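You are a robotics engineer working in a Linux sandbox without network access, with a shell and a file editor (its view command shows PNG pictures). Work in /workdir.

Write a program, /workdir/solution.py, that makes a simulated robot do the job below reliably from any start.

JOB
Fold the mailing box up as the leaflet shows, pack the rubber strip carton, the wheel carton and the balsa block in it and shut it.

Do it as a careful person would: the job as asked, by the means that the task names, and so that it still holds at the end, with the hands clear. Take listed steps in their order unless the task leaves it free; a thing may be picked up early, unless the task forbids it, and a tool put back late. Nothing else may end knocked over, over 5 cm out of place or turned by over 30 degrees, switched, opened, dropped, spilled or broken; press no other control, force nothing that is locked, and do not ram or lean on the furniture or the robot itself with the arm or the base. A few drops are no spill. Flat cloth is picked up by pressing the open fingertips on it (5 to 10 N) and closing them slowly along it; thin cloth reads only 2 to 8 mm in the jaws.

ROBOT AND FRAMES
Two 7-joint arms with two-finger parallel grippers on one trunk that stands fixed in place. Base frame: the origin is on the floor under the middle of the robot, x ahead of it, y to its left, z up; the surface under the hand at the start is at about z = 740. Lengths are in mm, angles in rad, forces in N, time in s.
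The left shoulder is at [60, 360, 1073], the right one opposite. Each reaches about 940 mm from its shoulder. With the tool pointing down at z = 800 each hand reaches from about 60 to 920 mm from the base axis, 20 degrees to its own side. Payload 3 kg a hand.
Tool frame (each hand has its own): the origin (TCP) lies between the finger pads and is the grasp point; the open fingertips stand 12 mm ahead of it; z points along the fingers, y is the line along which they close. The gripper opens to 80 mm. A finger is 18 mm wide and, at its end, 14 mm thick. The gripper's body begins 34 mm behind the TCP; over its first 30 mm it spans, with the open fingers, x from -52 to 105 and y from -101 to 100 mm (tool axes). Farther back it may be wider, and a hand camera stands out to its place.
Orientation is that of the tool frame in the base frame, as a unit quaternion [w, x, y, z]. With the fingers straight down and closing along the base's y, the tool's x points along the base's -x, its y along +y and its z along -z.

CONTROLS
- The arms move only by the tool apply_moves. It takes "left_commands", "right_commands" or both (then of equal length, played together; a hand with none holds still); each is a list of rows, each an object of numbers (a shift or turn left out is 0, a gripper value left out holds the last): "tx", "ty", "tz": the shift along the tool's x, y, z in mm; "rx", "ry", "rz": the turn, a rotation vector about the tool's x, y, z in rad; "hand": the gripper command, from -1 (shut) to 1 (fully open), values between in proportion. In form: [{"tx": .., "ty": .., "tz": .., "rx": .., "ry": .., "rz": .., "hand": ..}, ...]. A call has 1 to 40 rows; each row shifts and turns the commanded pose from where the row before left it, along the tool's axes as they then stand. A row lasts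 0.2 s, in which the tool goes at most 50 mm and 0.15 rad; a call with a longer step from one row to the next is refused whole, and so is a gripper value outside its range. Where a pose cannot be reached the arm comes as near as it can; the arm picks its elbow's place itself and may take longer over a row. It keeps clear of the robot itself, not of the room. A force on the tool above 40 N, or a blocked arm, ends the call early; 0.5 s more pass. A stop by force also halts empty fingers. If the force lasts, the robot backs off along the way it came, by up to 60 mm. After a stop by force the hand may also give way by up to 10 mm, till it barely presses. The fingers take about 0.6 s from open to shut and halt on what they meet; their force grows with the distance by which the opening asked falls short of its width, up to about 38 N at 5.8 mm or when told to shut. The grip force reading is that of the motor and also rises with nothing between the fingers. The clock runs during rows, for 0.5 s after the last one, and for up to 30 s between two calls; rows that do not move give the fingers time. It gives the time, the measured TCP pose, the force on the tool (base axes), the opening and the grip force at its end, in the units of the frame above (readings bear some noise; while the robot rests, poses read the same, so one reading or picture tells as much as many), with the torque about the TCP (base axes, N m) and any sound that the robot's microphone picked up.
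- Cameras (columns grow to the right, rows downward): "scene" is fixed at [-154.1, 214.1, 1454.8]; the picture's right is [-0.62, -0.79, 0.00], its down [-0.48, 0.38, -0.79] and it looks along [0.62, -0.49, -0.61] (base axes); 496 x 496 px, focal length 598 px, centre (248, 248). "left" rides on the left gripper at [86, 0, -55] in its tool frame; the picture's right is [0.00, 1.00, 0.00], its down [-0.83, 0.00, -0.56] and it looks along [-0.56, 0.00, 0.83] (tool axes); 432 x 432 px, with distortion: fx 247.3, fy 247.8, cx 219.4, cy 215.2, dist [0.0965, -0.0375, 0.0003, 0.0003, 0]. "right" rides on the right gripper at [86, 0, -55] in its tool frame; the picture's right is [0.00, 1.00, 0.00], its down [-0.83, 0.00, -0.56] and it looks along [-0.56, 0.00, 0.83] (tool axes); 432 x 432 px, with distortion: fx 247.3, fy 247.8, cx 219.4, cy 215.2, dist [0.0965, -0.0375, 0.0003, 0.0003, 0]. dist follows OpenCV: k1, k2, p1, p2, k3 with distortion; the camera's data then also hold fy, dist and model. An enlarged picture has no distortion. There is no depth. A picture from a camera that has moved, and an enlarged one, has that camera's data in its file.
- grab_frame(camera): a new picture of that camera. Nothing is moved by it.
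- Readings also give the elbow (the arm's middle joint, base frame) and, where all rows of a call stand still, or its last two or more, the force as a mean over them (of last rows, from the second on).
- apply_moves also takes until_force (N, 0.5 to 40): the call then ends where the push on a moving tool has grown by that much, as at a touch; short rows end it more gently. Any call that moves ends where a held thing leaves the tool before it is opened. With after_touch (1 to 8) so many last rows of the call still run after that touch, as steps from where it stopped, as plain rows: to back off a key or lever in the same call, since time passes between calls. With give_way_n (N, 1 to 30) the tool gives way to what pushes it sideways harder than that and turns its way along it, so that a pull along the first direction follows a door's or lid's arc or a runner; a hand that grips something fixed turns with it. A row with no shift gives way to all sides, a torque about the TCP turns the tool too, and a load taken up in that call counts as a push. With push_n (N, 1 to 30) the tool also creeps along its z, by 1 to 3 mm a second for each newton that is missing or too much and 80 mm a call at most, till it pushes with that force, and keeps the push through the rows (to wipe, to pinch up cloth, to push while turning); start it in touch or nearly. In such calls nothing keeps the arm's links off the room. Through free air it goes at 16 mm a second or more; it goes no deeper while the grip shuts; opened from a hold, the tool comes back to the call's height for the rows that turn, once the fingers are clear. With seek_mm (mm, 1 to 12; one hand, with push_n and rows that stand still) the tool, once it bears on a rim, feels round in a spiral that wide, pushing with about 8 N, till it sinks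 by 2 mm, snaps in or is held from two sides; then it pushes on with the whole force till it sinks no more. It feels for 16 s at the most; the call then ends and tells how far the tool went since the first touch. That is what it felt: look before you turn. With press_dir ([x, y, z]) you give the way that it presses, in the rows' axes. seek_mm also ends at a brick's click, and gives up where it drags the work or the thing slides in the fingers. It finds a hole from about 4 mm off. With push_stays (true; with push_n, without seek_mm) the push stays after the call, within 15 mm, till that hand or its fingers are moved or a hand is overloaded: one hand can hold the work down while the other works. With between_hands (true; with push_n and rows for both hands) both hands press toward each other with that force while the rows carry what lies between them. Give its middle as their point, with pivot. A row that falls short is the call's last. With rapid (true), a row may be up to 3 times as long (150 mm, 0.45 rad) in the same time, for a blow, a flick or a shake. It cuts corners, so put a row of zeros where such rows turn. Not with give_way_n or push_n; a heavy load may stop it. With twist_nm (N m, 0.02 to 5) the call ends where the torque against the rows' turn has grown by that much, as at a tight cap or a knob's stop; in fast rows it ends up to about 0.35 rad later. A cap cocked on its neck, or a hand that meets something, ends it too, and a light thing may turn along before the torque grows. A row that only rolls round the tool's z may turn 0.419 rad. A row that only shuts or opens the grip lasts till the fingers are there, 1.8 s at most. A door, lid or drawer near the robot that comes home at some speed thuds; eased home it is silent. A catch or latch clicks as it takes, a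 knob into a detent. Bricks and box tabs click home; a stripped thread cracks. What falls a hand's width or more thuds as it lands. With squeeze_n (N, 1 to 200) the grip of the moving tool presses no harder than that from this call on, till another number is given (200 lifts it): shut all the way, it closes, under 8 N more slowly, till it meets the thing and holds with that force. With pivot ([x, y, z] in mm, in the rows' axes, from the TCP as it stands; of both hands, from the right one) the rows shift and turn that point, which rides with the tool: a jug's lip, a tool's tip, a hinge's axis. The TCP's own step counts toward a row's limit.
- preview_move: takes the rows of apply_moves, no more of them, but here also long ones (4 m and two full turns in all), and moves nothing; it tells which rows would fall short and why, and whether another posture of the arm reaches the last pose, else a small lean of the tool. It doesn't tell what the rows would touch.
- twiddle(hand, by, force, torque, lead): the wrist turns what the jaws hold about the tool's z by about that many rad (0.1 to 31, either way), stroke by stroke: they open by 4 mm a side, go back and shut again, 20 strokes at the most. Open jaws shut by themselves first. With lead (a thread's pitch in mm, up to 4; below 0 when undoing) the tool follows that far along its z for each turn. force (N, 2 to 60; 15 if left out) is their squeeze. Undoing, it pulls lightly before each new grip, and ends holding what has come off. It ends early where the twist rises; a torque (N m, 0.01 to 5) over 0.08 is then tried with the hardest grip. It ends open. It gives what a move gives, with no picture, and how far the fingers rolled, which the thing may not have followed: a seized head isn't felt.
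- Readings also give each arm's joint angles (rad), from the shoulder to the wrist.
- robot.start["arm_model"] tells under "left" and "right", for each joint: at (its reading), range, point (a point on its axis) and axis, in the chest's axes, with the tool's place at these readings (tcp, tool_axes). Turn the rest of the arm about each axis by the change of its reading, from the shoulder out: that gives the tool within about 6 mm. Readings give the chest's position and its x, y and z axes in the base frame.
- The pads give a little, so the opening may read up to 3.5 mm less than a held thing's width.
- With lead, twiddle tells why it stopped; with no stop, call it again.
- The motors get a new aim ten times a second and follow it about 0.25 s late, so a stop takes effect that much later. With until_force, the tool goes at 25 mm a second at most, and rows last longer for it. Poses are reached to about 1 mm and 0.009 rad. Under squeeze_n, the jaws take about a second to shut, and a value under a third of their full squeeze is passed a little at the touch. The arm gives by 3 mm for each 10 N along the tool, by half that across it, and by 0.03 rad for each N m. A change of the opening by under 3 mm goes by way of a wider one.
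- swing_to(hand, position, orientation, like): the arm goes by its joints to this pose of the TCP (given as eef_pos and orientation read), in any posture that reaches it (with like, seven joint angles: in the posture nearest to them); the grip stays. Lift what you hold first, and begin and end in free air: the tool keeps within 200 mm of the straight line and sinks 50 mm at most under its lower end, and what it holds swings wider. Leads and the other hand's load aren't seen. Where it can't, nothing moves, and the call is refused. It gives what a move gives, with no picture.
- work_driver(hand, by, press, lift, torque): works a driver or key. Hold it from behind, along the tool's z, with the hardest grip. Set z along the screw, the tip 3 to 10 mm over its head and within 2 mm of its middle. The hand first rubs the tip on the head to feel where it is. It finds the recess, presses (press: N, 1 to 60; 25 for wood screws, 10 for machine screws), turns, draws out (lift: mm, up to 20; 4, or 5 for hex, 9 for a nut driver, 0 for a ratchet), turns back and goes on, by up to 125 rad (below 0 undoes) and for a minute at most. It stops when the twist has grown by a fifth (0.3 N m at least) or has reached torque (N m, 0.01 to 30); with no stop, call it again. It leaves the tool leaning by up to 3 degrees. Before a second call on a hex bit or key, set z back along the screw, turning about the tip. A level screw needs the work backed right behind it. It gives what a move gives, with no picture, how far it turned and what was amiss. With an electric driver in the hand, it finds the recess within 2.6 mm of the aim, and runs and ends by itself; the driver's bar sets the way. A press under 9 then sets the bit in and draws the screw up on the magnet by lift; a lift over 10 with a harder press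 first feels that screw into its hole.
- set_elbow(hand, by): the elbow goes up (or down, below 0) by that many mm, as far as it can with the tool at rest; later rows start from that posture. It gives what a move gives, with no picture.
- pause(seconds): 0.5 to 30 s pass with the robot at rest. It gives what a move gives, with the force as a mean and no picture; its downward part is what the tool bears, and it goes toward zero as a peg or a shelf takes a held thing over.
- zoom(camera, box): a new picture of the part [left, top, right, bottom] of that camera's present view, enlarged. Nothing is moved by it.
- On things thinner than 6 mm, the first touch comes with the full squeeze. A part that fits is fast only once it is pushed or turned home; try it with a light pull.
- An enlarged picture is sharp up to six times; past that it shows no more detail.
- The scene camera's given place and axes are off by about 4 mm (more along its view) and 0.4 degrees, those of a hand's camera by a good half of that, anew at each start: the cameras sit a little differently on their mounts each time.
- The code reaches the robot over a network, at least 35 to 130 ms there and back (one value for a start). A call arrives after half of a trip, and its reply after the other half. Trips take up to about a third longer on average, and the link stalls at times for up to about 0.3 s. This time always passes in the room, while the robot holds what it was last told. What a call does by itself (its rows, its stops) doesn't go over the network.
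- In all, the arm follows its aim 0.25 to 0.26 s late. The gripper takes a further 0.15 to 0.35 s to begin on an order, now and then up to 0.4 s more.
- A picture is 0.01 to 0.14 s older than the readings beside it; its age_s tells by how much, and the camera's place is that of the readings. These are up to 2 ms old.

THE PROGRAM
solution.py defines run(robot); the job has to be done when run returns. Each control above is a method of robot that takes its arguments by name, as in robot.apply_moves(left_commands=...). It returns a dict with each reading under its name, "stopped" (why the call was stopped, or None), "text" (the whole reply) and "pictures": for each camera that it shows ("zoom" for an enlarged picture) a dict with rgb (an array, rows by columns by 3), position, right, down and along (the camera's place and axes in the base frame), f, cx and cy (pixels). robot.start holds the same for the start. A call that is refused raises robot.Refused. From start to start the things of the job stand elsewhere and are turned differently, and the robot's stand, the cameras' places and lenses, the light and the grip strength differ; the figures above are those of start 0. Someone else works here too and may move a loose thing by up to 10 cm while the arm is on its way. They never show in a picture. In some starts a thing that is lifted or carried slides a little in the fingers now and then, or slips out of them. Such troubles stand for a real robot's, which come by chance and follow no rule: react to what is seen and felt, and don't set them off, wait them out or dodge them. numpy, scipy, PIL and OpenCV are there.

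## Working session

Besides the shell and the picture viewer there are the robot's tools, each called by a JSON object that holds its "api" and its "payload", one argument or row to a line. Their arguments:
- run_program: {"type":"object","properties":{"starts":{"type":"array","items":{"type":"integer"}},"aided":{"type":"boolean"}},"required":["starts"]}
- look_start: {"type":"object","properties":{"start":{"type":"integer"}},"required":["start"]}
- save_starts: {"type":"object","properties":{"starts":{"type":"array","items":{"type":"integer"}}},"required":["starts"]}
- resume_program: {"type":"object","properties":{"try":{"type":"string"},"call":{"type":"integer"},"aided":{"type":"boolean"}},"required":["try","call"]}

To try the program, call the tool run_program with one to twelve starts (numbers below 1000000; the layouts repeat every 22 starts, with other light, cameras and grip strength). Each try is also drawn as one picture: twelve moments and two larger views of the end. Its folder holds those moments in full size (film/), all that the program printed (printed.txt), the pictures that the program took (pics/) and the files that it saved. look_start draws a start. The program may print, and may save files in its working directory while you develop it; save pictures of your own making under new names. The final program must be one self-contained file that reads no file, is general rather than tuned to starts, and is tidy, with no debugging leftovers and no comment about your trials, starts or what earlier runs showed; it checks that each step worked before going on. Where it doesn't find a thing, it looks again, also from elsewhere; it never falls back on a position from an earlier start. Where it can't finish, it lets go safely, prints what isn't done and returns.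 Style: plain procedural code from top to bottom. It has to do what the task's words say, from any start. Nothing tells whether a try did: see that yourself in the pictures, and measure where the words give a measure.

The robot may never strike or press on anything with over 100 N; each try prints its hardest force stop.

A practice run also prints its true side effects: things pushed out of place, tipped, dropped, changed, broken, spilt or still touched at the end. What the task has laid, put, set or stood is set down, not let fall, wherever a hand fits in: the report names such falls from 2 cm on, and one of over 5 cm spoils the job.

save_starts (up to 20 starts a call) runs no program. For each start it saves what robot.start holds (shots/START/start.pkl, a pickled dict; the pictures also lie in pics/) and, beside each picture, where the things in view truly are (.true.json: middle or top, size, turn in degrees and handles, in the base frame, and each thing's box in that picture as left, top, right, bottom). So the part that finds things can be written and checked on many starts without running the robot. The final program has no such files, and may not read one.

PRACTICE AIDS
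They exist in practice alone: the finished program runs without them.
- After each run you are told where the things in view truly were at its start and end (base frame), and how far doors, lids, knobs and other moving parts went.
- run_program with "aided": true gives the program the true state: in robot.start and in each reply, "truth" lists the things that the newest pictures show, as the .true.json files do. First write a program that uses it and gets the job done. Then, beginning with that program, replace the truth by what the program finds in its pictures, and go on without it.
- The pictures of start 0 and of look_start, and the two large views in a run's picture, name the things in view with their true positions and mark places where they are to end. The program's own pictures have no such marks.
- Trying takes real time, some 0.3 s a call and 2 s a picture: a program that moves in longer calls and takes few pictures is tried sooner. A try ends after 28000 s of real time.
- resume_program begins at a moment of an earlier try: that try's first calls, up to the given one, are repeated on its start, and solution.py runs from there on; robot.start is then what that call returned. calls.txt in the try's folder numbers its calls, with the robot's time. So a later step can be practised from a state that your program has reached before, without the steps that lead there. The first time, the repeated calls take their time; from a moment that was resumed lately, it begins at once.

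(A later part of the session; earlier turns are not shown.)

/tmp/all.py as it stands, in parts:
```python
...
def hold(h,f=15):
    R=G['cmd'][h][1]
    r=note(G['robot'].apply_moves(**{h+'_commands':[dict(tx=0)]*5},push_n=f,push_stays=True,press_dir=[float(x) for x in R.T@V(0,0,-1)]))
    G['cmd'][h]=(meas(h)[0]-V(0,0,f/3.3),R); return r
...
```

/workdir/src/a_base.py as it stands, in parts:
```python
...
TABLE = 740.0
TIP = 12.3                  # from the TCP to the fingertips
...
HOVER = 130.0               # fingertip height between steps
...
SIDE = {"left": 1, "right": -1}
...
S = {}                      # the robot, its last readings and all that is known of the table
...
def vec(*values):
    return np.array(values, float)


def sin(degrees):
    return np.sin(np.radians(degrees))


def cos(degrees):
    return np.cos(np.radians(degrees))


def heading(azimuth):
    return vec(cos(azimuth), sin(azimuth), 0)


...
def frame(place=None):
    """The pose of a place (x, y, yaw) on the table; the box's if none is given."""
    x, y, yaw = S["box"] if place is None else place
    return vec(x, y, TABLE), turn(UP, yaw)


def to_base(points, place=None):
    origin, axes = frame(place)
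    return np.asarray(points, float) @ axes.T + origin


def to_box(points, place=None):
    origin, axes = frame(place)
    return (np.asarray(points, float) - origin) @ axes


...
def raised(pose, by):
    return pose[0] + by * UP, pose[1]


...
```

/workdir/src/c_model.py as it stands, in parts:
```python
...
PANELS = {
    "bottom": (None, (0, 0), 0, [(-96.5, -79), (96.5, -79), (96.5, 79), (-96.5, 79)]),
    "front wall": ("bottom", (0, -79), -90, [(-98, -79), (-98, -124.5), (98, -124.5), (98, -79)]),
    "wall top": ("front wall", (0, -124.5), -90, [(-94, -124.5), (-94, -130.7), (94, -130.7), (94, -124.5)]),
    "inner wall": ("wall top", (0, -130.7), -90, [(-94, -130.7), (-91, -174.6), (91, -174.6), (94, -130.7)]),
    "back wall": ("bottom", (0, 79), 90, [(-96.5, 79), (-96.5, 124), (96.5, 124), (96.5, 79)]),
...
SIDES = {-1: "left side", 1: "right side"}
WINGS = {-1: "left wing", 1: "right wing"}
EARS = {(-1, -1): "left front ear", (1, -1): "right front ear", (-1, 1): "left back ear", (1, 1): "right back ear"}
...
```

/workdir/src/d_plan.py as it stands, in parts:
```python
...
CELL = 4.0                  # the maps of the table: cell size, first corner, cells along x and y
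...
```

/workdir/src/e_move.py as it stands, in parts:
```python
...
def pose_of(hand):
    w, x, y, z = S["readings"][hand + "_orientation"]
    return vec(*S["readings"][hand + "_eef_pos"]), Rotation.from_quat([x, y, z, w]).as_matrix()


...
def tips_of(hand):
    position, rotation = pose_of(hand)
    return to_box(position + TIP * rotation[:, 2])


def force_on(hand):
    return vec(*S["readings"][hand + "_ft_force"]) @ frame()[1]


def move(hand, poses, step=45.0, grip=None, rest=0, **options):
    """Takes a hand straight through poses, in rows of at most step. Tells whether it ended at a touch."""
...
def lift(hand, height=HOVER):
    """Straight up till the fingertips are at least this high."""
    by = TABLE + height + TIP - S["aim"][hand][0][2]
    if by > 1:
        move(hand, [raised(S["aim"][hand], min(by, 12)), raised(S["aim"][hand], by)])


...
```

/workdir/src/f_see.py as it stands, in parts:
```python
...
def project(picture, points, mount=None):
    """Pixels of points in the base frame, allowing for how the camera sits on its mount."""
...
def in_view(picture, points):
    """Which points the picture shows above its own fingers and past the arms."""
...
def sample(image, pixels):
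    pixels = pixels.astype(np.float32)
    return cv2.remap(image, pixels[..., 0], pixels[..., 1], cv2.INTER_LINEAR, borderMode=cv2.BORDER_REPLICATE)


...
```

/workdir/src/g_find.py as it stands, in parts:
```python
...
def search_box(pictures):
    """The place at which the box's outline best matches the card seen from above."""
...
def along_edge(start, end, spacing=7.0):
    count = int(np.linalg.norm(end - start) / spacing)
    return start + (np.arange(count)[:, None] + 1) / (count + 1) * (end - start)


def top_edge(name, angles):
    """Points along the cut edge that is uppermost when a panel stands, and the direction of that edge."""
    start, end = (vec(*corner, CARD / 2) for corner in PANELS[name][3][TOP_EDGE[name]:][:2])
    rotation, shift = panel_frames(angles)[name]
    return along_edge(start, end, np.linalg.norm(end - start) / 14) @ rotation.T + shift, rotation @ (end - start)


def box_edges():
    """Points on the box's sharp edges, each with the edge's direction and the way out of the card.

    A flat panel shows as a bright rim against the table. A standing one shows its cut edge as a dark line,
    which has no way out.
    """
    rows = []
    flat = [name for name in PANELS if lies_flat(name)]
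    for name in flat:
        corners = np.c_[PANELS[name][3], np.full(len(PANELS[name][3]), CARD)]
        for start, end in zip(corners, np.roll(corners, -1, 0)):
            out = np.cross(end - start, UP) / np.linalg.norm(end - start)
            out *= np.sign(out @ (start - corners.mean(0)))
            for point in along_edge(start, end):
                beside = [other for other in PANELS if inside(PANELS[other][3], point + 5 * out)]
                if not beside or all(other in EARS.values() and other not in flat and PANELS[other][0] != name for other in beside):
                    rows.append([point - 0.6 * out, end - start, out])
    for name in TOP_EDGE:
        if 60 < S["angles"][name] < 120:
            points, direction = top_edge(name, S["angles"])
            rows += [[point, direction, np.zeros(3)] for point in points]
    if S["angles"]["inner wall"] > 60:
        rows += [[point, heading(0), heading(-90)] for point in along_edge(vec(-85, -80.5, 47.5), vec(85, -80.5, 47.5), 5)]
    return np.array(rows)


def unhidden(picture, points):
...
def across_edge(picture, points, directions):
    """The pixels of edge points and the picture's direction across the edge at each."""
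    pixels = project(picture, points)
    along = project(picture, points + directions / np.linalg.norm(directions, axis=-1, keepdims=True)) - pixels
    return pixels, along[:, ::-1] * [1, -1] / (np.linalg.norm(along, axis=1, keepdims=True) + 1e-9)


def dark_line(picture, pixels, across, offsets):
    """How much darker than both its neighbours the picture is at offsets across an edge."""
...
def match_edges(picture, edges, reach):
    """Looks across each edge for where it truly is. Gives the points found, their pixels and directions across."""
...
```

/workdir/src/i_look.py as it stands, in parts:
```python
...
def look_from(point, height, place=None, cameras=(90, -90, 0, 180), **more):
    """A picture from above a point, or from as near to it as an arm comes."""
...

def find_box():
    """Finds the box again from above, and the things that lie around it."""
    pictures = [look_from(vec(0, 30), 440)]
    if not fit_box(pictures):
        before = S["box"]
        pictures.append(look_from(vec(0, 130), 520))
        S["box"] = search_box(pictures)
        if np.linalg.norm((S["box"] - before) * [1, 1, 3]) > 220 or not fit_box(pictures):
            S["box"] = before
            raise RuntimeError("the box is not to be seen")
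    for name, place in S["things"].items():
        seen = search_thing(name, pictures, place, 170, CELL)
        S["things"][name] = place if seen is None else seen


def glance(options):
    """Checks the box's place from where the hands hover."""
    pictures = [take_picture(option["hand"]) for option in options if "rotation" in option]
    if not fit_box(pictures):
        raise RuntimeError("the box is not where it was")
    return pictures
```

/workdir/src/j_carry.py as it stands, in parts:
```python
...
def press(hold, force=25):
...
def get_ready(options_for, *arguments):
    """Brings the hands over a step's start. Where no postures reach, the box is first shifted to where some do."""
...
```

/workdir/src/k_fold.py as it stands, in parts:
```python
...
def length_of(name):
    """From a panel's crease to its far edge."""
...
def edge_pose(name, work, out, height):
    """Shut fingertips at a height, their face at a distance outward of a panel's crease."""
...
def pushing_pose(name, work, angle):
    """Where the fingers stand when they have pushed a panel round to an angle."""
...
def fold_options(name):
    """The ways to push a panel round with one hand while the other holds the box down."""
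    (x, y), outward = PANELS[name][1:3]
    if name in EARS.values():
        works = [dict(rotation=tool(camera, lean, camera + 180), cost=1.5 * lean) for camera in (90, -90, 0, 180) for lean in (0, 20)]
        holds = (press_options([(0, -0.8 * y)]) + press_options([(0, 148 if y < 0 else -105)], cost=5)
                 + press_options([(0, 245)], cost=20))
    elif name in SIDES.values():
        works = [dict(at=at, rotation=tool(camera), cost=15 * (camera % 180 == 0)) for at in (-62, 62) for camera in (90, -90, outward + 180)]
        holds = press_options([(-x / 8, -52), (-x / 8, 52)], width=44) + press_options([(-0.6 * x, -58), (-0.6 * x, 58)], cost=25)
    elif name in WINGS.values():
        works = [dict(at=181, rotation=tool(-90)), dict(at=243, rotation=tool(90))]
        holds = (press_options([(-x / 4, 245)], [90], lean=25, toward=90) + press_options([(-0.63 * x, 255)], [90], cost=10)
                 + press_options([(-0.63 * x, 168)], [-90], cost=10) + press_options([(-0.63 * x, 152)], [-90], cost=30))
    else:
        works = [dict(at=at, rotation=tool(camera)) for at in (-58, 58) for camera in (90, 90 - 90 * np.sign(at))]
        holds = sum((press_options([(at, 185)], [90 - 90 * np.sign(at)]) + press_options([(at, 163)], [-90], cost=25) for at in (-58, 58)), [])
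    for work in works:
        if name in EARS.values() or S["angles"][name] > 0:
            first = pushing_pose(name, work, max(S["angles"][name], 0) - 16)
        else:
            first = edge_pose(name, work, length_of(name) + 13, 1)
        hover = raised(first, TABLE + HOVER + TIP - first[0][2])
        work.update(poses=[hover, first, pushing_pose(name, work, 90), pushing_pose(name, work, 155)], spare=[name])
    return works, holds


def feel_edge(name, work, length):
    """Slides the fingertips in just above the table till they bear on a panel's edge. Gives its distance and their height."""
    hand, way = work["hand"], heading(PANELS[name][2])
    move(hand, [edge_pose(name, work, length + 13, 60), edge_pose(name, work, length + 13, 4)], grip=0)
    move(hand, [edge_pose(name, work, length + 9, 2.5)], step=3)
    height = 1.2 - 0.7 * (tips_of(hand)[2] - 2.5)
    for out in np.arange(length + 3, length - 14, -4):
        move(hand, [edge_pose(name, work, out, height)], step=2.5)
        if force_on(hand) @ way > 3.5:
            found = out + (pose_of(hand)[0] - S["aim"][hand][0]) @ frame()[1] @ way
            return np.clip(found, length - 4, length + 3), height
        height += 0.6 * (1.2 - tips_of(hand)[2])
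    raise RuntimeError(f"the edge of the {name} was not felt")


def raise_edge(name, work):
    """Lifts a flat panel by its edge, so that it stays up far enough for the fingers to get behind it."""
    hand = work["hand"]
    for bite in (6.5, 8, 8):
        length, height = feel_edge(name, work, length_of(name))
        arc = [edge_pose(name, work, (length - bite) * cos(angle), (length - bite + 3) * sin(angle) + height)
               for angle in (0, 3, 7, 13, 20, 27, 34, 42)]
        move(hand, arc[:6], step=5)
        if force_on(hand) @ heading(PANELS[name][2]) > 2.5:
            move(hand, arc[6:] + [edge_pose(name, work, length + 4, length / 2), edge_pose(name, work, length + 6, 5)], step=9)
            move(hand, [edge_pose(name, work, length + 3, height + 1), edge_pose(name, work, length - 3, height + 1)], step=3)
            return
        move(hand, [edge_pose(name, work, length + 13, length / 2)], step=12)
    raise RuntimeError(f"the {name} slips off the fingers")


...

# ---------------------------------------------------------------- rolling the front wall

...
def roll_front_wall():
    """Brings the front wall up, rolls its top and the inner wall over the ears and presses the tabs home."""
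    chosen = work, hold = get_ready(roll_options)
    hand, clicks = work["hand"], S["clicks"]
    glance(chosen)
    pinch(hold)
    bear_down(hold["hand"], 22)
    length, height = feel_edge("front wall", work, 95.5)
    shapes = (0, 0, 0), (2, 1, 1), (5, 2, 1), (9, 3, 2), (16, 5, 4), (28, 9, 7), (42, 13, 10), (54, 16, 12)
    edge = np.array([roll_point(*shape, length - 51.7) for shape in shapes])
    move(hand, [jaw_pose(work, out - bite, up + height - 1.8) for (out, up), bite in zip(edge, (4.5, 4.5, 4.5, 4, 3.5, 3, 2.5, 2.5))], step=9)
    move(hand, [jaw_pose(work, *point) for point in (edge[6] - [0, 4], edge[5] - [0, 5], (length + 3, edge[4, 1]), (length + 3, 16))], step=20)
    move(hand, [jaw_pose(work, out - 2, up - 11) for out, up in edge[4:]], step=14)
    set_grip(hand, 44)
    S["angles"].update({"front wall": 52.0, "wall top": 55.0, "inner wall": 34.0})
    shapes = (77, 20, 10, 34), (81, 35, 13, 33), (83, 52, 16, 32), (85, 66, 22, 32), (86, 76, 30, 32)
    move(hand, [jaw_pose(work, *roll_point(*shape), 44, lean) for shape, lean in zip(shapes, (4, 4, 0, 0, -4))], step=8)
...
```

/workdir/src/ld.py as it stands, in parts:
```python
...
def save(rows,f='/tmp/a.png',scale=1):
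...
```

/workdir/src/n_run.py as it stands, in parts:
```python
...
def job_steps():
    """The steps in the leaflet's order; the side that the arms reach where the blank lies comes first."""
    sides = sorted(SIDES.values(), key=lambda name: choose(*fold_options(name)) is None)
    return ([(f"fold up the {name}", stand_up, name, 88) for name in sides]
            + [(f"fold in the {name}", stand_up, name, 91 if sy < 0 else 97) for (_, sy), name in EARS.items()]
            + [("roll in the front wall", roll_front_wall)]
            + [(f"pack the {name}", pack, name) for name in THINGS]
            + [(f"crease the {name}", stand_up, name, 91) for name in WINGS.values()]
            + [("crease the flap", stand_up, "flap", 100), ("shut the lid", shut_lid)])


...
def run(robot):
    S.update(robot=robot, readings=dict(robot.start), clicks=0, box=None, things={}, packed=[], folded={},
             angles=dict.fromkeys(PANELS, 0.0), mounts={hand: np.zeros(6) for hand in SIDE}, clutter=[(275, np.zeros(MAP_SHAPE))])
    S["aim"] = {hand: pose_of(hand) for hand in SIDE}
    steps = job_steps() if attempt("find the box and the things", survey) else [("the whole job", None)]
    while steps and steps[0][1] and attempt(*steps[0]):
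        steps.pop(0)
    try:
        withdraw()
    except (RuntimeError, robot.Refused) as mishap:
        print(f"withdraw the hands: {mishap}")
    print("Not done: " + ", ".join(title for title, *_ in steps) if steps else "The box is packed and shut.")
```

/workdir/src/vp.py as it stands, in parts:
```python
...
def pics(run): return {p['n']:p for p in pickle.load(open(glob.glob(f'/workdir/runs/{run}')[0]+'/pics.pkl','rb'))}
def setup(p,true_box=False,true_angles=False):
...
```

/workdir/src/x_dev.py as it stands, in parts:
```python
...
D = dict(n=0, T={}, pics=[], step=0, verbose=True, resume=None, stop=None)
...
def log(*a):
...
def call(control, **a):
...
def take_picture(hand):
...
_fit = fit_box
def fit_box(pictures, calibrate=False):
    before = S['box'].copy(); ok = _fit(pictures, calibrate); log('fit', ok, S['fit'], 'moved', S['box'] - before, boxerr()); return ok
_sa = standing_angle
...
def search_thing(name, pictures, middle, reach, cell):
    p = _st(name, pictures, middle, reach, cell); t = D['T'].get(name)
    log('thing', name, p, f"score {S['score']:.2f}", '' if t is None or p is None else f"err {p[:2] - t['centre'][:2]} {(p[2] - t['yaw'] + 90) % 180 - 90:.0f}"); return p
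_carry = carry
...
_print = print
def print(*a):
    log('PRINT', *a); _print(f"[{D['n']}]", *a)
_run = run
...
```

View /tmp/a.png

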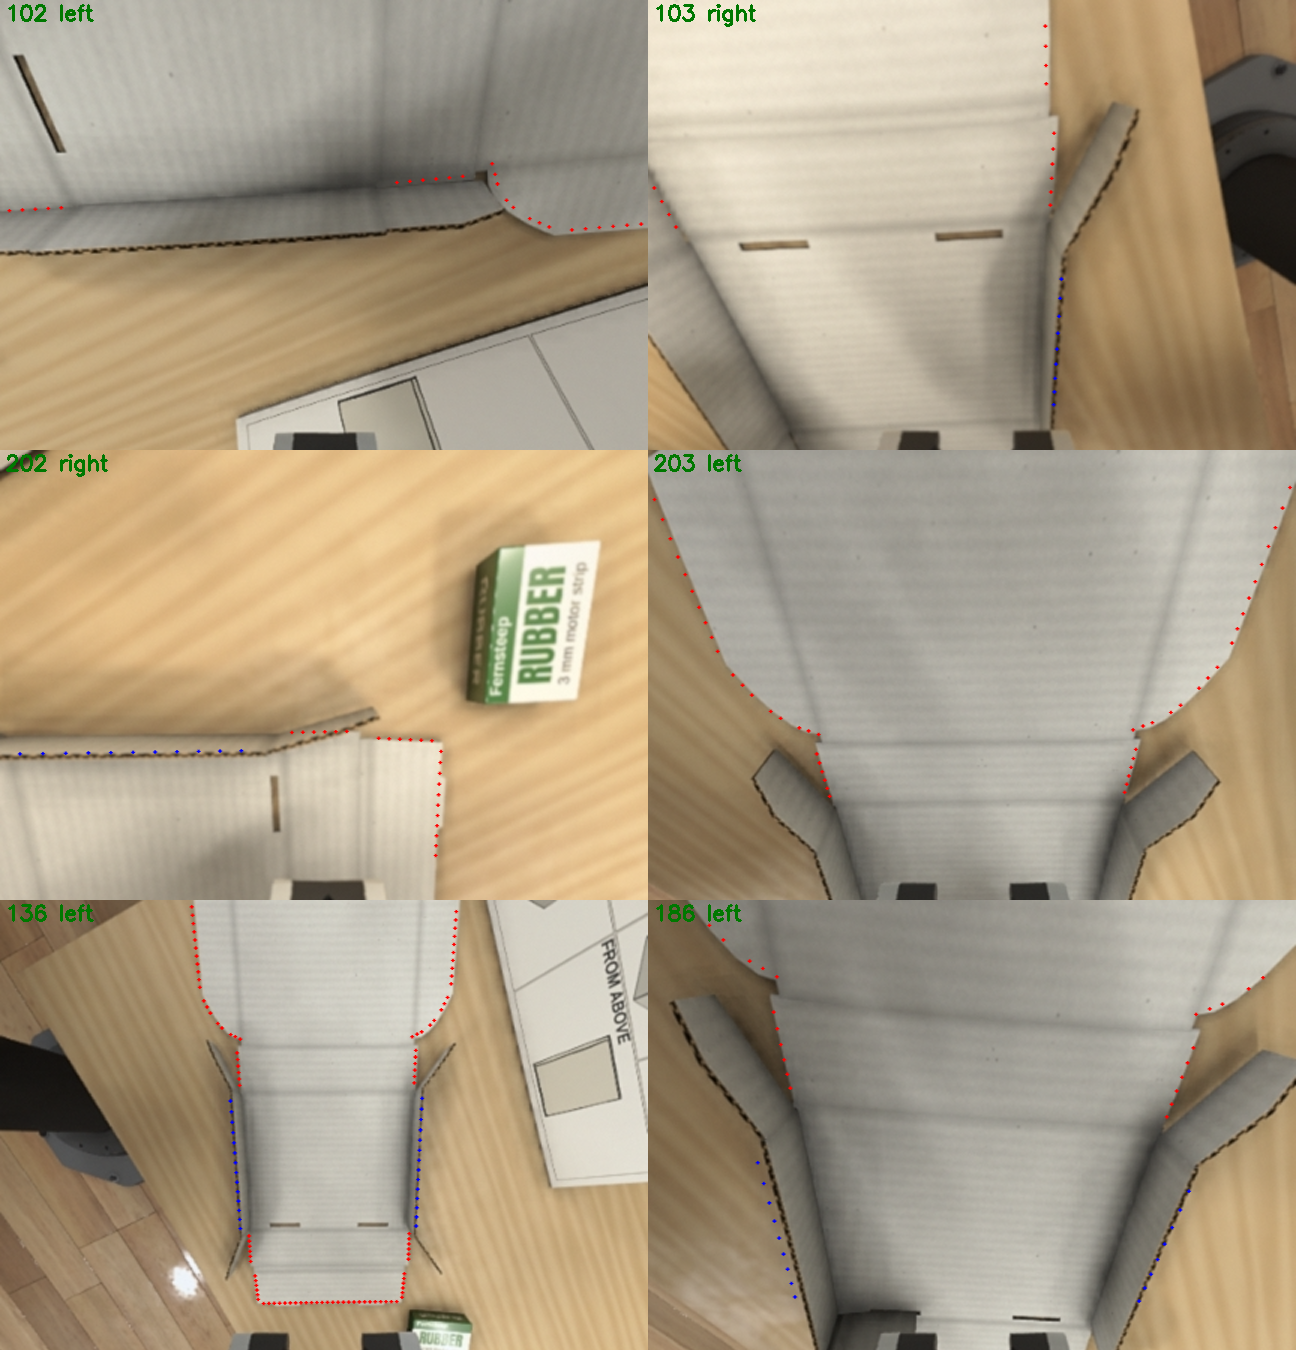

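```bash
cd /workdir/runs; awk '/^\[1(7[2-9]|8[0-9]|9[0-9]) /||/^\[2[0-4][0-9] /' 047_start1/log.txt | grep -v thing | cut -c1-175 | sed 's/box off//; s/other F/o/' | head -64
```

```text
[172 306s] fit True (np.int64(43), 60) moved [-0.3  1.4 -0.2]  [0.5 0.1] yaw 0.6 z 1 tilt 0
[173 309s]    . l tips [ 0.4 61.3  7.5] F [-0.1  0.7  0.5] w 19.9 | o [ 0.6  1.2 -0.2] | LS91 RS93 LF-10 RF-36 LB-26 RB-36 |  [0.5 0.1] yaw 0.6 z 1 tilt 0
[174 310s]    . l tips [-0.2 60.1  2.9] F [-0.2  0.4  4.2] w 19.9 | o [0.1 0.9 0. ] | LS91 RS93 LF-10 RF-36 LB-26 RB-36 |  [0.5 0.1] yaw 0.6 z 0 tilt 0
[175 312s]    . l tips [-0.2 60.   2.8] F [-1.4  4.5 18. ] w 19.9 | o [ 0.2 -0.2 -0.5] | LS91 RS93 LF-10 RF-36 LB-26 RB-36 |  [0.5 0.1] yaw 0.6 z 0 tilt 0
[176 313s]    . l tips [-0.2 60.   2.7] F [-3.3  5.9 20.1] w 20.0 | o [-0.6  0.2  0.5] | LS91 RS93 LF-10 RF-36 LB-26 RB-36 |  [0.5 0.1] yaw 0.6 z 0 tilt 0
[177 314s]    . l tips [-0.2 59.8  2.7] F [-4.5  6.1 26.5] w 20.0 | o [0.5 0.2 0.7] | LS91 RS93 LF-10 RF-36 LB-26 RB-36 |  [0.5 0.1] yaw 0.6 z 0 tilt 0
[178 315s]    . r tips [-121.   -98.    28.7] F [-0.3  0.4  0.3] w 0.0 | o [-3.6  5.8 26.1] | LS91 RS93 LF-10 RF-36 LB-26 RB-36 |  [ 0.2 -0.8] yaw 0.6 z 0 tilt 0
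[179 319s]    . r tips [-61.2 -73.9  27.8] F [ -6.8 -30.1   3.4] w 1.7 | o [ 1.  21.1 29.3] | LS94 RS93 LF94 RF-36 LB-26 RB-36 |  [1.9 8. ] yaw -1.4 z 0 tilt 0
[180 320s]    . r tips [-65.6 -68.9  27.8] F [ -2.8 -25.7   1.3] w 1.7 | o [-0.9 22.3 28.9] | LS94 RS93 LF94 RF-36 LB-26 RB-36 |  [-0.3 10.8] yaw -3.4 z 0 tilt 0
[181 331s]    . r tips [-66.6 -67.5  27.4] F [ -4.7 -23.6   1.6] w 1.4 | o [-0.1 22.5 28.1] | LS95 RS93 LF94 RF-36 LB-26 RB-36 |  [-0.3 10.8] yaw -4.4 z 0 tilt 0
[182 333s]    . r tips [ -82.8 -102.8   29.6] F [-0.5 -0.9  0.5] w 0.2 | o [ 3.6  9.7 24.2] | LS95 RS93 LF94 RF-36 LB-26 RB-36 |  [0.4 6.4] yaw -4.4 z 0 tilt 0
[183 334s]    . r tips [ -80.8 -102.5  130.2] F [ 0.8 -1.5 -0.1] w 0.2 | o [ 4.   7.9 22.2] | LS95 RS93 LF94 RF-36 LB-26 RB-36 |  [0.4 6.4] yaw -4.4 z 0 tilt 0
[184 335s]    . l tips [ -0.4  60.8 130.1] F [ 0.5  0.6 -1.6] w 19.9 | o [ 0.6 -0.2  0.1] | LS95 RS93 LF94 RF-36 LB-26 RB-36 |  [-2.1  5.1] yaw -4.4 z 0 tilt 0
[186 335s] fit True (np.int64(39), 66) moved [-3.5  2.4 -4.2]  [0.3 1.8] yaw -0.2 z 0 tilt 0
[186 335s] angle left front ear 93.0 score 0.35 | LS95 RS93 LF94 RF-36 LB-26 RB-36
[186 335s] done fold in the left front ear cpu 9 LS95 RS93 LF94 RF-36 LB-26 RB-36  [0.3 1.8] yaw -0.2 z 0 tilt 0
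[186 335s] ===== 4 fold in the right front ear
[186 335s] go r0 l90@0,148
[190 341s] fit True (np.int64(59), 63) moved [-0.5  0.6 -0.2]  [0.7 1.1] yaw 0.0 z 0 tilt 0
[191 342s]    . l tips [ -0.3 148.4   5.5] F [-0.2 -0.4  0.1] w 19.9 | o [ 0.3 -0.3  1. ] | LS95 RS93 LF94 RF-36 LB-26 RB-36 |  [0.7 1.1] yaw 0.0 z 0 tilt 0
[192 344s]    . l tips [ -0.  147.9   3.2] F [ 0.9 -0.3  0.6] w 19.9 | o [-0.  -0.2  0.2] | LS95 RS93 LF94 RF-36 LB-26 RB-36 |  [0.7 1.1] yaw 0.0 z 1 tilt 0
[193 345s]    . l tips [  0.5 147.6   2.9] F [-3.3  2.4 11.7] w 19.9 | o [0.2 0.4 1.3] | LS95 RS93 LF94 RF-36 LB-26 RB-36 |  [1.7 0.9] yaw 0.0 z 0 tilt 0
[194 346s]    . l tips [  0.5 147.6   2.8] F [-4.9  4.8 22.7] w 19.9 | o [0.2 0.5 0.5] | LS95 RS93 LF94 RF-36 LB-26 RB-36 |  [1.7 0.9] yaw 0.0 z 0 tilt 0
[195 348s]    . r tips [120.1 -96.9  45.2] F [ 6.4 -2.6 22.6] w 0.2 | o [-5.   5.  21.2] | LS95 RS85 LF94 RF-35 LB-26 RB-36 |  [1.7 0.9] yaw 0.0 z 1 tilt 0
[196 352s]    . r tips [ 65.3 -64.7  27. ] F [ 0.1 -0.4 -0.2] w 0.2 | o [-1.3  2.1 21.3] | LS95 RS93 LF94 RF-15 LB-26 RB-36 |  [4.6 0.2] yaw 1.0 z 1 tilt 0
[197 353s]    . r tips [ 70.3 -60.2  28.9] F [-0.1 -1.1  0.5] w 0.2 | o [-1.5  1.7 21.4] | LS95 RS93 LF94 RF-15 LB-26 RB-36 |  [4.6 0.2] yaw 1.0 z 1 tilt 0
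[198 364s]    . r tips [ 70.3 -60.6  28.8] F [-0.2  0.   0.2] w 0.2 | o [-2.1  1.1 21.6] | LS95 RS93 LF94 RF-15 LB-26 RB-36 |  [4.6 0.2] yaw 1.0 z 1 tilt 0
[199 365s]    . r tips [  74.6 -106.2   28.4] F [-0.4  1.  -0.1] w 0.2 | o [-1.5  2.4 21.7] | LS95 RS93 LF94 RF-15 LB-26 RB-36 |  [4.6 0.2] yaw 1.0 z 1 tilt 0
[200 367s]    . r tips [  76.  -105.   130.4] F [ 0.2 -0.5  0.8] w 0.2 | o [-2.1  1.9 22.5] | LS95 RS93 LF94 RF-15 LB-26 RB-36 |  [4.6 0.2] yaw 1.0 z 1 tilt 0
[201 369s]    . l tips [  0.8 146.4 130.5] F [ 0.4 -0.5 -0.6] w 19.8 | o [-0.3 -0.3  0.1] | LS95 RS93 LF94 RF-15 LB-26 RB-36 |  [3.6 0.4] yaw 1.0 z 1 tilt 0
[203 369s] fit True (np.int64(54), 66) moved [ 3.  -0.   0.4]  [0.7 1.1] yaw 0.6 z 1 tilt 0
[203 369s] angle right front ear 85.0 score 0.28 | LS95 RS93 LF94 RF-15 LB-26 RB-36
[203 369s] go r-90 l90@0,148
[206 373s] fit True (np.int64(53), 92) moved [1.2 1.1 0.4]  [-0.7  0.3] yaw 0.2 z 1 tilt 0
[207 374s]    . l tips [ -0.8 146.    7.9] F [-0.1  0.8  0.7] w 19.8 | o [-1.2  1.5 -0.1] | LS95 RS93 LF94 RF-15 LB-26 RB-36 |  [-0.7  0.3] yaw 0.2 z 1 tilt 0
[208 376s]    . l tips [  0.4 148.5   3.1] F [-1.1  2.   8.4] w 19.8 | o [-0.2 -0.3 -0.4] | LS95 RS93 LF94 RF-15 LB-26 RB-36 |  [-0.7  0.3] yaw 0.2 z 0 tilt 0
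[209 378s]    . l tips [  0.4 148.5   3. ] F [-4.9  1.5 17.3] w 19.8 | o [ 0.9 -0.4 -0.3] | LS95 RS93 LF94 RF-15 LB-26 RB-36 |  [-0.7  0.3] yaw 0.2 z 0 tilt 0
[210 379s]    . l tips [  0.4 148.6   2.9] F [-9.3  2.9 24. ] w 19.8 | o [ 0.7 -0.4 -0.1] | LS95 RS93 LF94 RF-15 LB-26 RB-36 |  [-0.7  0.3] yaw 0.2 z 0 tilt 0
[211 380s]    . r tips [ 78.6 -98.9  28.8] F [-0.4 -0.5 -0.2] w 0.2 | o [-8.   3.8 23.3] | LS95 RS93 LF94 RF-15 LB-26 RB-36 |  [-0.7  0.3] yaw 0.2 z 1 tilt 0
[212 383s]    . r tips [ 63.  -57.4  28.3] F [ 0.4 -0.9  0.3] w 0.2 | o [-7.6  3.5 22.5] | LS95 RS93 LF94 RF-15 LB-26 RB-36 |  [-0.7  0.3] yaw 0.2 z 1 tilt 0
[213 384s]    . r tips [ 68.8 -54.   28.3] F [ 1.  -0.1  0.4] w 0.2 | o [-8.4  3.2 22.1] | LS95 RS93 LF94 RF-15 LB-26 RB-36 |  [0.3 0.1] yaw 0.2 z 1 tilt 0
[214 395s]    . r tips [ 68.9 -54.   28.6] F [0.8 0.3 0.5] w 0.2 | o [-5.4  3.8 22.9] | LS95 RS93 LF94 RF-15 LB-26 RB-36 |  [0.3 0.1] yaw 0.2 z 1 tilt 0
[215 396s]    . r tips [  79.7 -101.9   29.3] F [-0.7 -0.1 -0.2] w 0.2 | o [-5.9  2.6 23.5] | LS95 RS93 LF94 RF-15 LB-26 RB-36 |  [0.3 0.1] yaw 0.2 z 0 tilt 0
[216 398s]    . r tips [  79.2 -101.6  129.8] F [0.8 0.2 0.1] w 0.2 | o [-6.   2.3 23.1] | LS95 RS93 LF94 RF-15 LB-26 RB-36 |  [0.3 0.1] yaw 0.2 z 0 tilt 0
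[217 399s]    . l tips [  0.5 149.3 131.4] F [-1.2  0.1 -0.5] w 19.8 | o [-0.4  0.4  0.6] | LS95 RS93 LF94 RF-15 LB-26 RB-36 |  [0.3 0.1] yaw 0.2 z 1 tilt 0
[219 399s] fit True (np.int64(63), 77) moved [ 0.1  0.4 -0. ]  [ 0.1 -0.3] yaw 0.2 z 1 tilt 0
[219 399s] angle right front ear 0.0 score 0.04 | LS95 RS93 LF94 RF-15 LB-26 RB-36
[219 399s] go r0 l90@0,148
[222 404s] fit True (np.int64(60), 65) moved [-0.6 -0.9 -0.2]  [0.8 0.4] yaw 0.4 z 1 tilt 0
[223 405s]    . l tips [  0.9 148.4   8.1] F [-0.  -0.2  1.1] w 19.8 | o [-0.5 -0.1 -0.5] | LS94 RS93 LF94 RF-15 LB-26 RB-36 |  [0.8 0.4] yaw 0.4 z 1 tilt 0
[224 407s]    . l tips [ -0.  146.9   2.9] F [-1.8  2.   7. ] w 19.8 | o [0.5 0.9 0.4] | LS94 RS93 LF94 RF-15 LB-26 RB-36 |  [0.8 0.4] yaw 0.4 z 0 tilt 0
[225 409s]    . l tips [ -0.  146.8   2.8] F [-2.3  3.4 16.6] w 19.8 | o [-0.3  0.6  0.9] | LS94 RS93 LF94 RF-15 LB-26 RB-36 |  [0.8 0.4] yaw 0.4 z 0 tilt 0
[226 410s]    . l tips [ -0.  146.8   2.7] F [-5.5  4.1 25.7] w 19.8 | o [ 1.   0.5 -0.4] | LS94 RS93 LF94 RF-15 LB-26 RB-36 |  [0.8 0.4] yaw 0.4 z 0 tilt 0
[227 411s]    . r tips [113.  -95.5  28.5] F [-0.2  0.5  0.3] w 0.2 | o [-3.8  4.9 25.9] | LS94 RS93 LF94 LB-26 RB-36 |  [0.8 0.4] yaw 0.4 z 1 tilt 0
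[228 414s] STOP apply_moves stopped in row 15 (left hand): the force on the tool passed its limit at 40 N (the readings are from after the
[228 414s]    . r tips [  71.7 -106.8   31.8] F [ 0.4 -0.9  1.1] w 0.2 | o [-1.1  0.7  1.6] | LS94 RS112 LF94 RF3 LB-26 RB-36 |  [-14.7   8.3] yaw -4.6 z 0 tilt 0
[228 414s] PRINT fold in the right front ear: the right hand did not get through: stopped in row 15 (left hand): the force on the tool passed its limit at 40 N (the readings a
[229 416s]    . r tips [  72.7 -106.9  130.8] F [ 0.2 -0.3 -0.4] w 0.2 | o [-0.2  0.3  0.6] | LS94 RS94 LF94 RF-5 LB-26 RB-36 |  [-16.7   8.8] yaw -5.6 z 1 tilt 0
[230 417s]    . l tips [  1.4 148.7 128. ] F [0.8 0.2 0. ] w 20.1 | o [-0.2  0.1  0.2] | LS94 RS94 LF94 RF-5 LB-26 RB-36 |  [-16.7   8.8] yaw -5.6 z 1 tilt 0
[230 417s] go l- r-
[233 424s] fit True (np.int64(89), 118) moved [-17.9   3.   -5.5]  [-0.1  1.7] yaw -0.2 z 1 tilt 0
[233 424s] go r-90 l90@0,60
[237 433s] fit True (np.int64(39), 60) moved [-0.8  1.   0. ]  [0.5 0.6] yaw -0.2 z 1 tilt 0
[238 434s]    . l tips [ 0.  60.5  8.1] F [-0.1  0.2  1.3] w 20.1 | o [-0.2 -0.4  1. ] | LS94 RS94 LF94 RF-5 LB-26 RB-36 |  [0.5 0.6] yaw -0.2 z 1 tilt 0
```

```bash
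cd /workdir/src; cat > /tmp/t.py <<'EOF'
import sys; sys.argv=sys.argv[:1]
exec(open('/workdir/src/vp.py').read())
A=pics('047_start1'); ims=[]
for n in (103,202,136,102):
    p=A[n]; P=setup(p,True)
    x,y=np.meshgrid(np.arange(-80,80,.25),np.arange(-55,-95,-.25)); pts=to_base(np.dstack([x,y,0*x+3]))
    im=sample(p['rgb'],project(P,pts))
    for X in range(-80,80,10): im[:6,(X+80)*4]=255,0,0
    for Y in range(0,40,5): im[Y*4,:6]=255,0,0
    ims.append([im])
save(ims)
EOF
python3 /tmp/t.py
```

```text
(no output)
```

View /tmp/a.png

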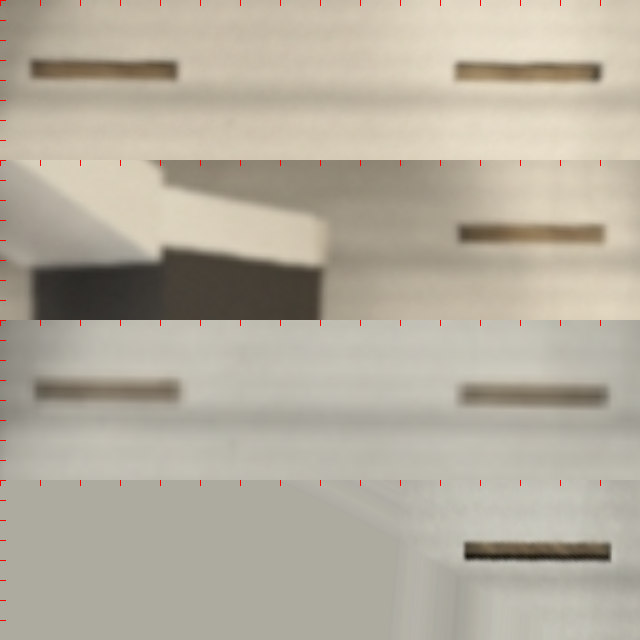

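```bash
cd /workdir/src; python3 - <<'EOF'
import re
def sub(f,a,b,cnt=1):
    s=open(f).read(); assert s.count(a)>=1,(f,a); open(f,'w').write(s.replace(a,b) if cnt==0 else s.replace(a,b,cnt))
sub('g_find.py','''    A flat panel shows as a bright rim against the table. A standing one shows its cut edge as a dark line,
    which has no way out.''','''    A flat panel shows as a bright rim against the table. The cut edge of a standing one and the slots for
    the tabs show as dark lines, which have no way out.''')
sub('g_find.py','''along_edge(vec(-85, -80.5, 47.5), vec(85, -80.5, 47.5), 5)]
''','''along_edge(vec(-85, -80.5, 47.5), vec(85, -80.5, 47.5), 5)]
    else:
        rows += [[vec(sx * x, -72.8, 2), heading(0), np.zeros(3)] for sx in SIDES for x in range(39, 69, 4)]
''')
s=open('g_find.py').read()
a=s.index('def fit_box'); 
s=s[:a]+'''def fit_box(pictures, slack=10.0, calibrate=False):
    """Fits the box's place to the edges in pictures, and with calibrate the cameras' mounts too.

    The slack is how far off the place may be. Tells whether enough of the edges were found where they should be.
    """
    edges, before = box_edges(), S["box"].copy()
    mount_slack = np.tile([1.25, 1.25, 1.25, 0.125, 0.125, 0.125], 2)

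    def misses(values):
        mounts = dict(zip(SIDE, values[3:].reshape(2, 6))) if calibrate else S["mounts"]
        return np.concatenate([((project(picture, to_base(points, values[:3]), mounts[picture["hand"]]) - pixels) * across).sum(1)
                               for picture, (points, pixels, across, _) in zip(pictures, matches)])

    def weighted(values):
        return np.r_[misses(values) * weights, (values[:3] - before) * [1, 1, 2.5] / slack, values[3:] / mount_slack[:len(values) - 3]]

    values = np.r_[S["box"], S["mounts"]["left"], S["mounts"]["right"]] if calibrate else S["box"].copy()
    for reach in (12, 8, 5, 3, 2) if slack > 5 else (5, 3, 2):
        matches = [match_edges(picture, edges, reach) for picture in pictures]
        for _ in range(2):
            weights = 1 / np.sqrt(1 + (misses(values) / (0.35 * reach)) ** 2)
            values = least_squares(weighted, values, method="lm").x
        S["box"] = values[:3]
        if calibrate:
            S["mounts"] = dict(zip(SIDE, values[3:].reshape(2, 6)))
    close, looked_for = (abs(misses(values)) < 1.3).sum(), sum(match[3] for match in matches)
    S["fit"] = int(close), looked_for
    if close >= max(4 * slack, 0.5 * looked_for):
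        return True
    S["box"] = before
    return False


def standing_angle(picture, name):
    """The angle at which a panel's cut edge shows best, or 0 if the panel does not stand."""
    angles, scores = np.arange(-30 if name in EARS.values() else 45, 120, 1.0), []
    for angle in angles:
        points, direction = top_edge(name, dict(S["angles"], **{name: angle}))
        pixels, across = across_edge(picture, to_base(points), frame()[1] @ direction)
        darkness = dark_line(picture, pixels, across, np.zeros(1))[:, 0][in_view(picture, to_base(points))]
        scores.append(np.clip(darkness, -0.1, 0.6).mean() if len(darkness) >= 5 else -0.1)
    scores = np.convolve(scores, [0.25, 0.5, 0.25], "same")
    S["score"] = scores.max()
    return max(angles[scores.argmax()], 0.0) if scores.max() > 0.08 else 0.0

'''
open('g_find.py','w').write(s)
s=open('i_look.py').read()
a=s.index('def find_box')
s=s[:a]+'''def find_box():
    """Finds the box again from above, and the things that lie around it. Gives the picture."""
    pictures = [look_from(vec(0, 120 if S["packed"] else 45), 420)]
    if not fit_box(pictures):
        before = S["box"]
        pictures.append(look_from(vec(0, 0 if S["packed"] else 150), 500))
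        S["box"] = search_box(pictures)
        if np.linalg.norm((S["box"] - before) * [1, 1, 3]) > 220 or not fit_box(pictures):
            S["box"] = before
            raise RuntimeError("the box is not to be seen")
    for name, place in S["things"].items():
        seen = search_thing(name, pictures, place, 170, CELL)
        S["things"][name] = place if seen is None else seen
    return pictures[0]


def glance(options):
    """Checks the box's place from where the hands hover."""
    if not fit_box([take_picture(option["hand"]) for option in options if "rotation" in option], slack=1.0):
        raise RuntimeError("the box is not where it was")
'''
open('i_look.py','w').write(s)
s=open('k_fold.py').read()
a=s.index('    for work in works:\n        if name in EARS'); b=s.index('# ---------------------------------------------------------------- rolling')
s=s[:a]+'''    for work in works:
        first = pushing_pose(name, work, -22) if name in EARS.values() else edge_pose(name, work, length_of(name) + 13, 1)
        hover = raised(first, TABLE + HOVER + TIP - first[0][2])
        work.update(poses=[hover, first, pushing_pose(name, work, 90), pushing_pose(name, work, 155)], spare=[name])
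    return works, holds


def feel_edge(name, work, length):
    """Slides the fingertips in just above the table till they bear on a panel's edge.

    Gives the edge's distance from the crease and the fingertips' height, or None if no edge lies there.
    """
    hand, way = work["hand"], heading(PANELS[name][2])
    move(hand, [edge_pose(name, work, length + 13, 60), edge_pose(name, work, length + 13, 4)], grip=0)
    move(hand, [edge_pose(name, work, length + 9, 2.5)], step=3)
    height = 1.2 - 0.7 * (tips_of(hand)[2] - 2.5)
    for out in np.arange(length + 3, length - 14, -4):
        move(hand, [edge_pose(name, work, out, height)], step=2.5)
        if force_on(hand) @ way > 3.5:
            found = out + (pose_of(hand)[0] - S["aim"][hand][0]) @ frame()[1] @ way
            return np.clip(found, length - 4, length + 3), height
        height += 0.6 * (1.2 - tips_of(hand)[2])
    return None


def raise_edge(name, work):
    """Lifts a panel by its edge, if it lies flat, so that it stays up far enough for the fingers to get behind it."""
    hand = work["hand"]
    for bite in (6.5, 8, 8):
        felt = feel_edge(name, work, length_of(name))
        if felt is None:
            return
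        length, height = felt
        arc = [edge_pose(name, work, (length - bite) * cos(angle), (length - bite + 3) * sin(angle) + height)
               for angle in (0, 3, 7, 13, 20, 27, 34, 42)]
        move(hand, arc[:6], step=5)
        if force_on(hand) @ heading(PANELS[name][2]) > 2.5:
            move(hand, arc[6:] + [edge_pose(name, work, length + 4, length / 2), edge_pose(name, work, length + 6, 5)], step=9)
            move(hand, [edge_pose(name, work, length + 3, height + 1), edge_pose(name, work, length - 3, height + 1)], step=3)
            return
        move(hand, [edge_pose(name, work, length + 13, length / 2)], step=12)
    raise RuntimeError(f"the {name} slips off the fingers")


def stand_up(name, over, least):
    """Folds a panel well past upright, so that it springs back to no less than the least angle."""
    chosen = work, hold = get_ready(fold_options, name)
    hand, begin = work["hand"], -22 if name in EARS.values() else 14
    glance(chosen)
    press(hold)
    if name in EARS.values():
        move(hand, [raised(pushing_pose(name, work, begin), 50), pushing_pose(name, work, begin)], grip=0)
    else:
        raise_edge(name, work)
    if S["angles"][name] > 45 and name not in SIDES.values():      # a side that goes further over bends its ears back
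        over = min(over + 5 * S["failures"], 176)
    move(hand, [pushing_pose(name, work, angle) for angle in np.r_[begin:50:7, 50:over - 6:13]], step=12)
    move(hand, [pushing_pose(name, work, over)], step=3)
    call("pause", seconds=10)
    move(hand, [pushing_pose(name, work, angle) for angle in (130, 105, 80, 62)], step=20)
    S["angles"][name] = 45.0
    lift(hand)
    lift(hold["hand"])
    S["angles"][name] = standing_angle(find_box(), name)
    if S["angles"][name] < least:
        raise RuntimeError(f"the {name} does not stay up")


'''+s[b:]
s=s.replace('''    length, height = feel_edge("front wall", work, 95.5)
''','''    length, height = feel_edge("front wall", work, 95.5) or (95.5, 2.0)
''')
open('k_fold.py','w').write(s)
sub('n_run.py','stand_up, name, 88)','stand_up, name, 139, 66)')
sub('n_run.py','stand_up, name, 91 if sy < 0 else 97)','stand_up, name, 156 + 6 * sy, 84 + 6 * sy)')
sub('n_run.py','stand_up, name, 91) for name in WINGS','stand_up, name, 157, 86) for name in WINGS')
sub('n_run.py','stand_up, "flap", 100)','stand_up, "flap", 170, 95)')
sub('n_run.py',' folded={},','')
sub('x_dev.py','''def fit_box(pictures, calibrate=False):
    before = S['box'].copy(); ok = _fit(pictures, calibrate)''','''def fit_box(pictures, **k):
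    before = S['box'].copy(); ok = _fit(pictures, **k)''')
sub('x_dev.py',"t = D['T'].get(name)\n    log(","t = D['T'].get(name)\n    if p is not None or reach != 170: log(")
sub('x_dev.py',"""log('PRINT', *a); _print(f"[{D['n']}]", *a)""","""log('PRINT', *a); _print(f"[{D['n']}]", str(a[0])[:130] if 'Traceback' not in str(a[0]) and 'line' not in str(a[0]) else a[0], *a[1:])""")
EOF
cat > /tmp/t.py <<'EOF'
import sys; sys.argv=sys.argv[:1]
exec(open('/workdir/src/vp.py').read())
for run in ('047_start1','047_start9'):
  A=pics(run)
  for n,p in A.items():
    if n>25 and p['position'][2]>1100:
        P=setup(p,False,True); ok=fit_box([P]); t=p['T']['mailing box']; tr=dict(S['angles'])
        out=[]
        for k in list(SIDES.values())+list(EARS.values()):
            if tr[k]: a=standing_angle(P,k); out.append(f"{tr[k]:.0f}:{a:.0f}({S['score']:.2f})")
        print(n,ok,S['fit'],to_box(t['centre'])[:2],*out)
EOF
python3 /tmp/t.py; ./mkd
```

```text
136 True (139, 143) [-0.57  1.12] 90:89(0.25) 93:105(0.17) -23:0(0.23) -36:0(0.06) -26:0(0.26) -36:11(0.08)
150 True (142, 142) [-0.76  1.05] 88:87(0.24) 93:105(0.17) -22:0(0.25) -36:0(0.05) -26:0(0.24) -36:0(0.07)
168 True (135, 139) [0.47 1.19] 91:90(0.24) 93:93(0.18) -10:0(0.26) -36:0(0.07) -26:0(0.18) -36:0(0.03)
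233 True (133, 147) [-0.21  1.06] 94:94(0.21) 94:104(0.17) 94:0(0.05) -5:0(0.08) -26:0(0.18) -36:0(0.07)
248 True (132, 146) [-0.    0.74] 94:94(0.22) 94:103(0.18) 94:0(0.07) 10:9(0.15) -26:0(0.20) -36:6(0.14)
281 True (146, 153) [-0.55  0.56] 85:84(0.21) 94:106(0.16) 55:56(0.22) 94:113(0.10) -21:0(0.24) -36:0(0.03)
288 True (138, 153) [-0.46  0.36] 85:84(0.21) 94:105(0.16) 55:56(0.23) 94:4(0.09) -21:0(0.24) -36:0(0.04)
295 True (145, 153) [-0.38  0.97] 85:84(0.23) 94:105(0.16) 55:57(0.23) 94:0(0.08) -21:0(0.23) -36:0(0.07)
311 True (148, 153) [-0.06  0.84] 85:84(0.21) 94:106(0.16) 55:56(0.23) 94:4(0.10) -20:0(0.23) -36:0(0.05)
71 True (159, 160) [ 0.01 -0.06] 94:94(0.17) 0:0(0.05) -37:0(0.07) -37:0(0.03) 0:18(0.08)
75 True (158, 159) [0.42 0.25] 94:94(0.17) 0:0(0.05) -37:0(0.06) -37:0(0.04) 0:18(0.09)
79 True (159, 159) [-0.15  0.07] 94:94(0.16) 0:0(0.05) -37:0(0.07) -37:0(0.04) 0:0(0.08)
83 True (153, 159) [ 0.57 -1.38] 94:94(0.18) 0:0(0.05) -37:0(0.06) -37:0(0.03) 0:18(0.08)
```

```bash
cd /workdir/src; cat > /tmp/t.py <<'EOF'
import sys; sys.argv=sys.argv[:1]
exec(open('/workdir/src/vp.py').read())
A=pics('047_start1'); ims=[]
for n in (233,281):
    p=A[n]; P=setup(p,True,True); c=project(P,to_base(vec(0,-20,20))).astype(int)
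    ims.append(cv2.resize(p['rgb'][c[1]-75:c[1]+75,c[0]-80:c[0]+80],None,fx=4,fy=4,interpolation=cv2.INTER_CUBIC))
save([ims])
EOF
python3 /tmp/t.py
```

```text
(no output)
```

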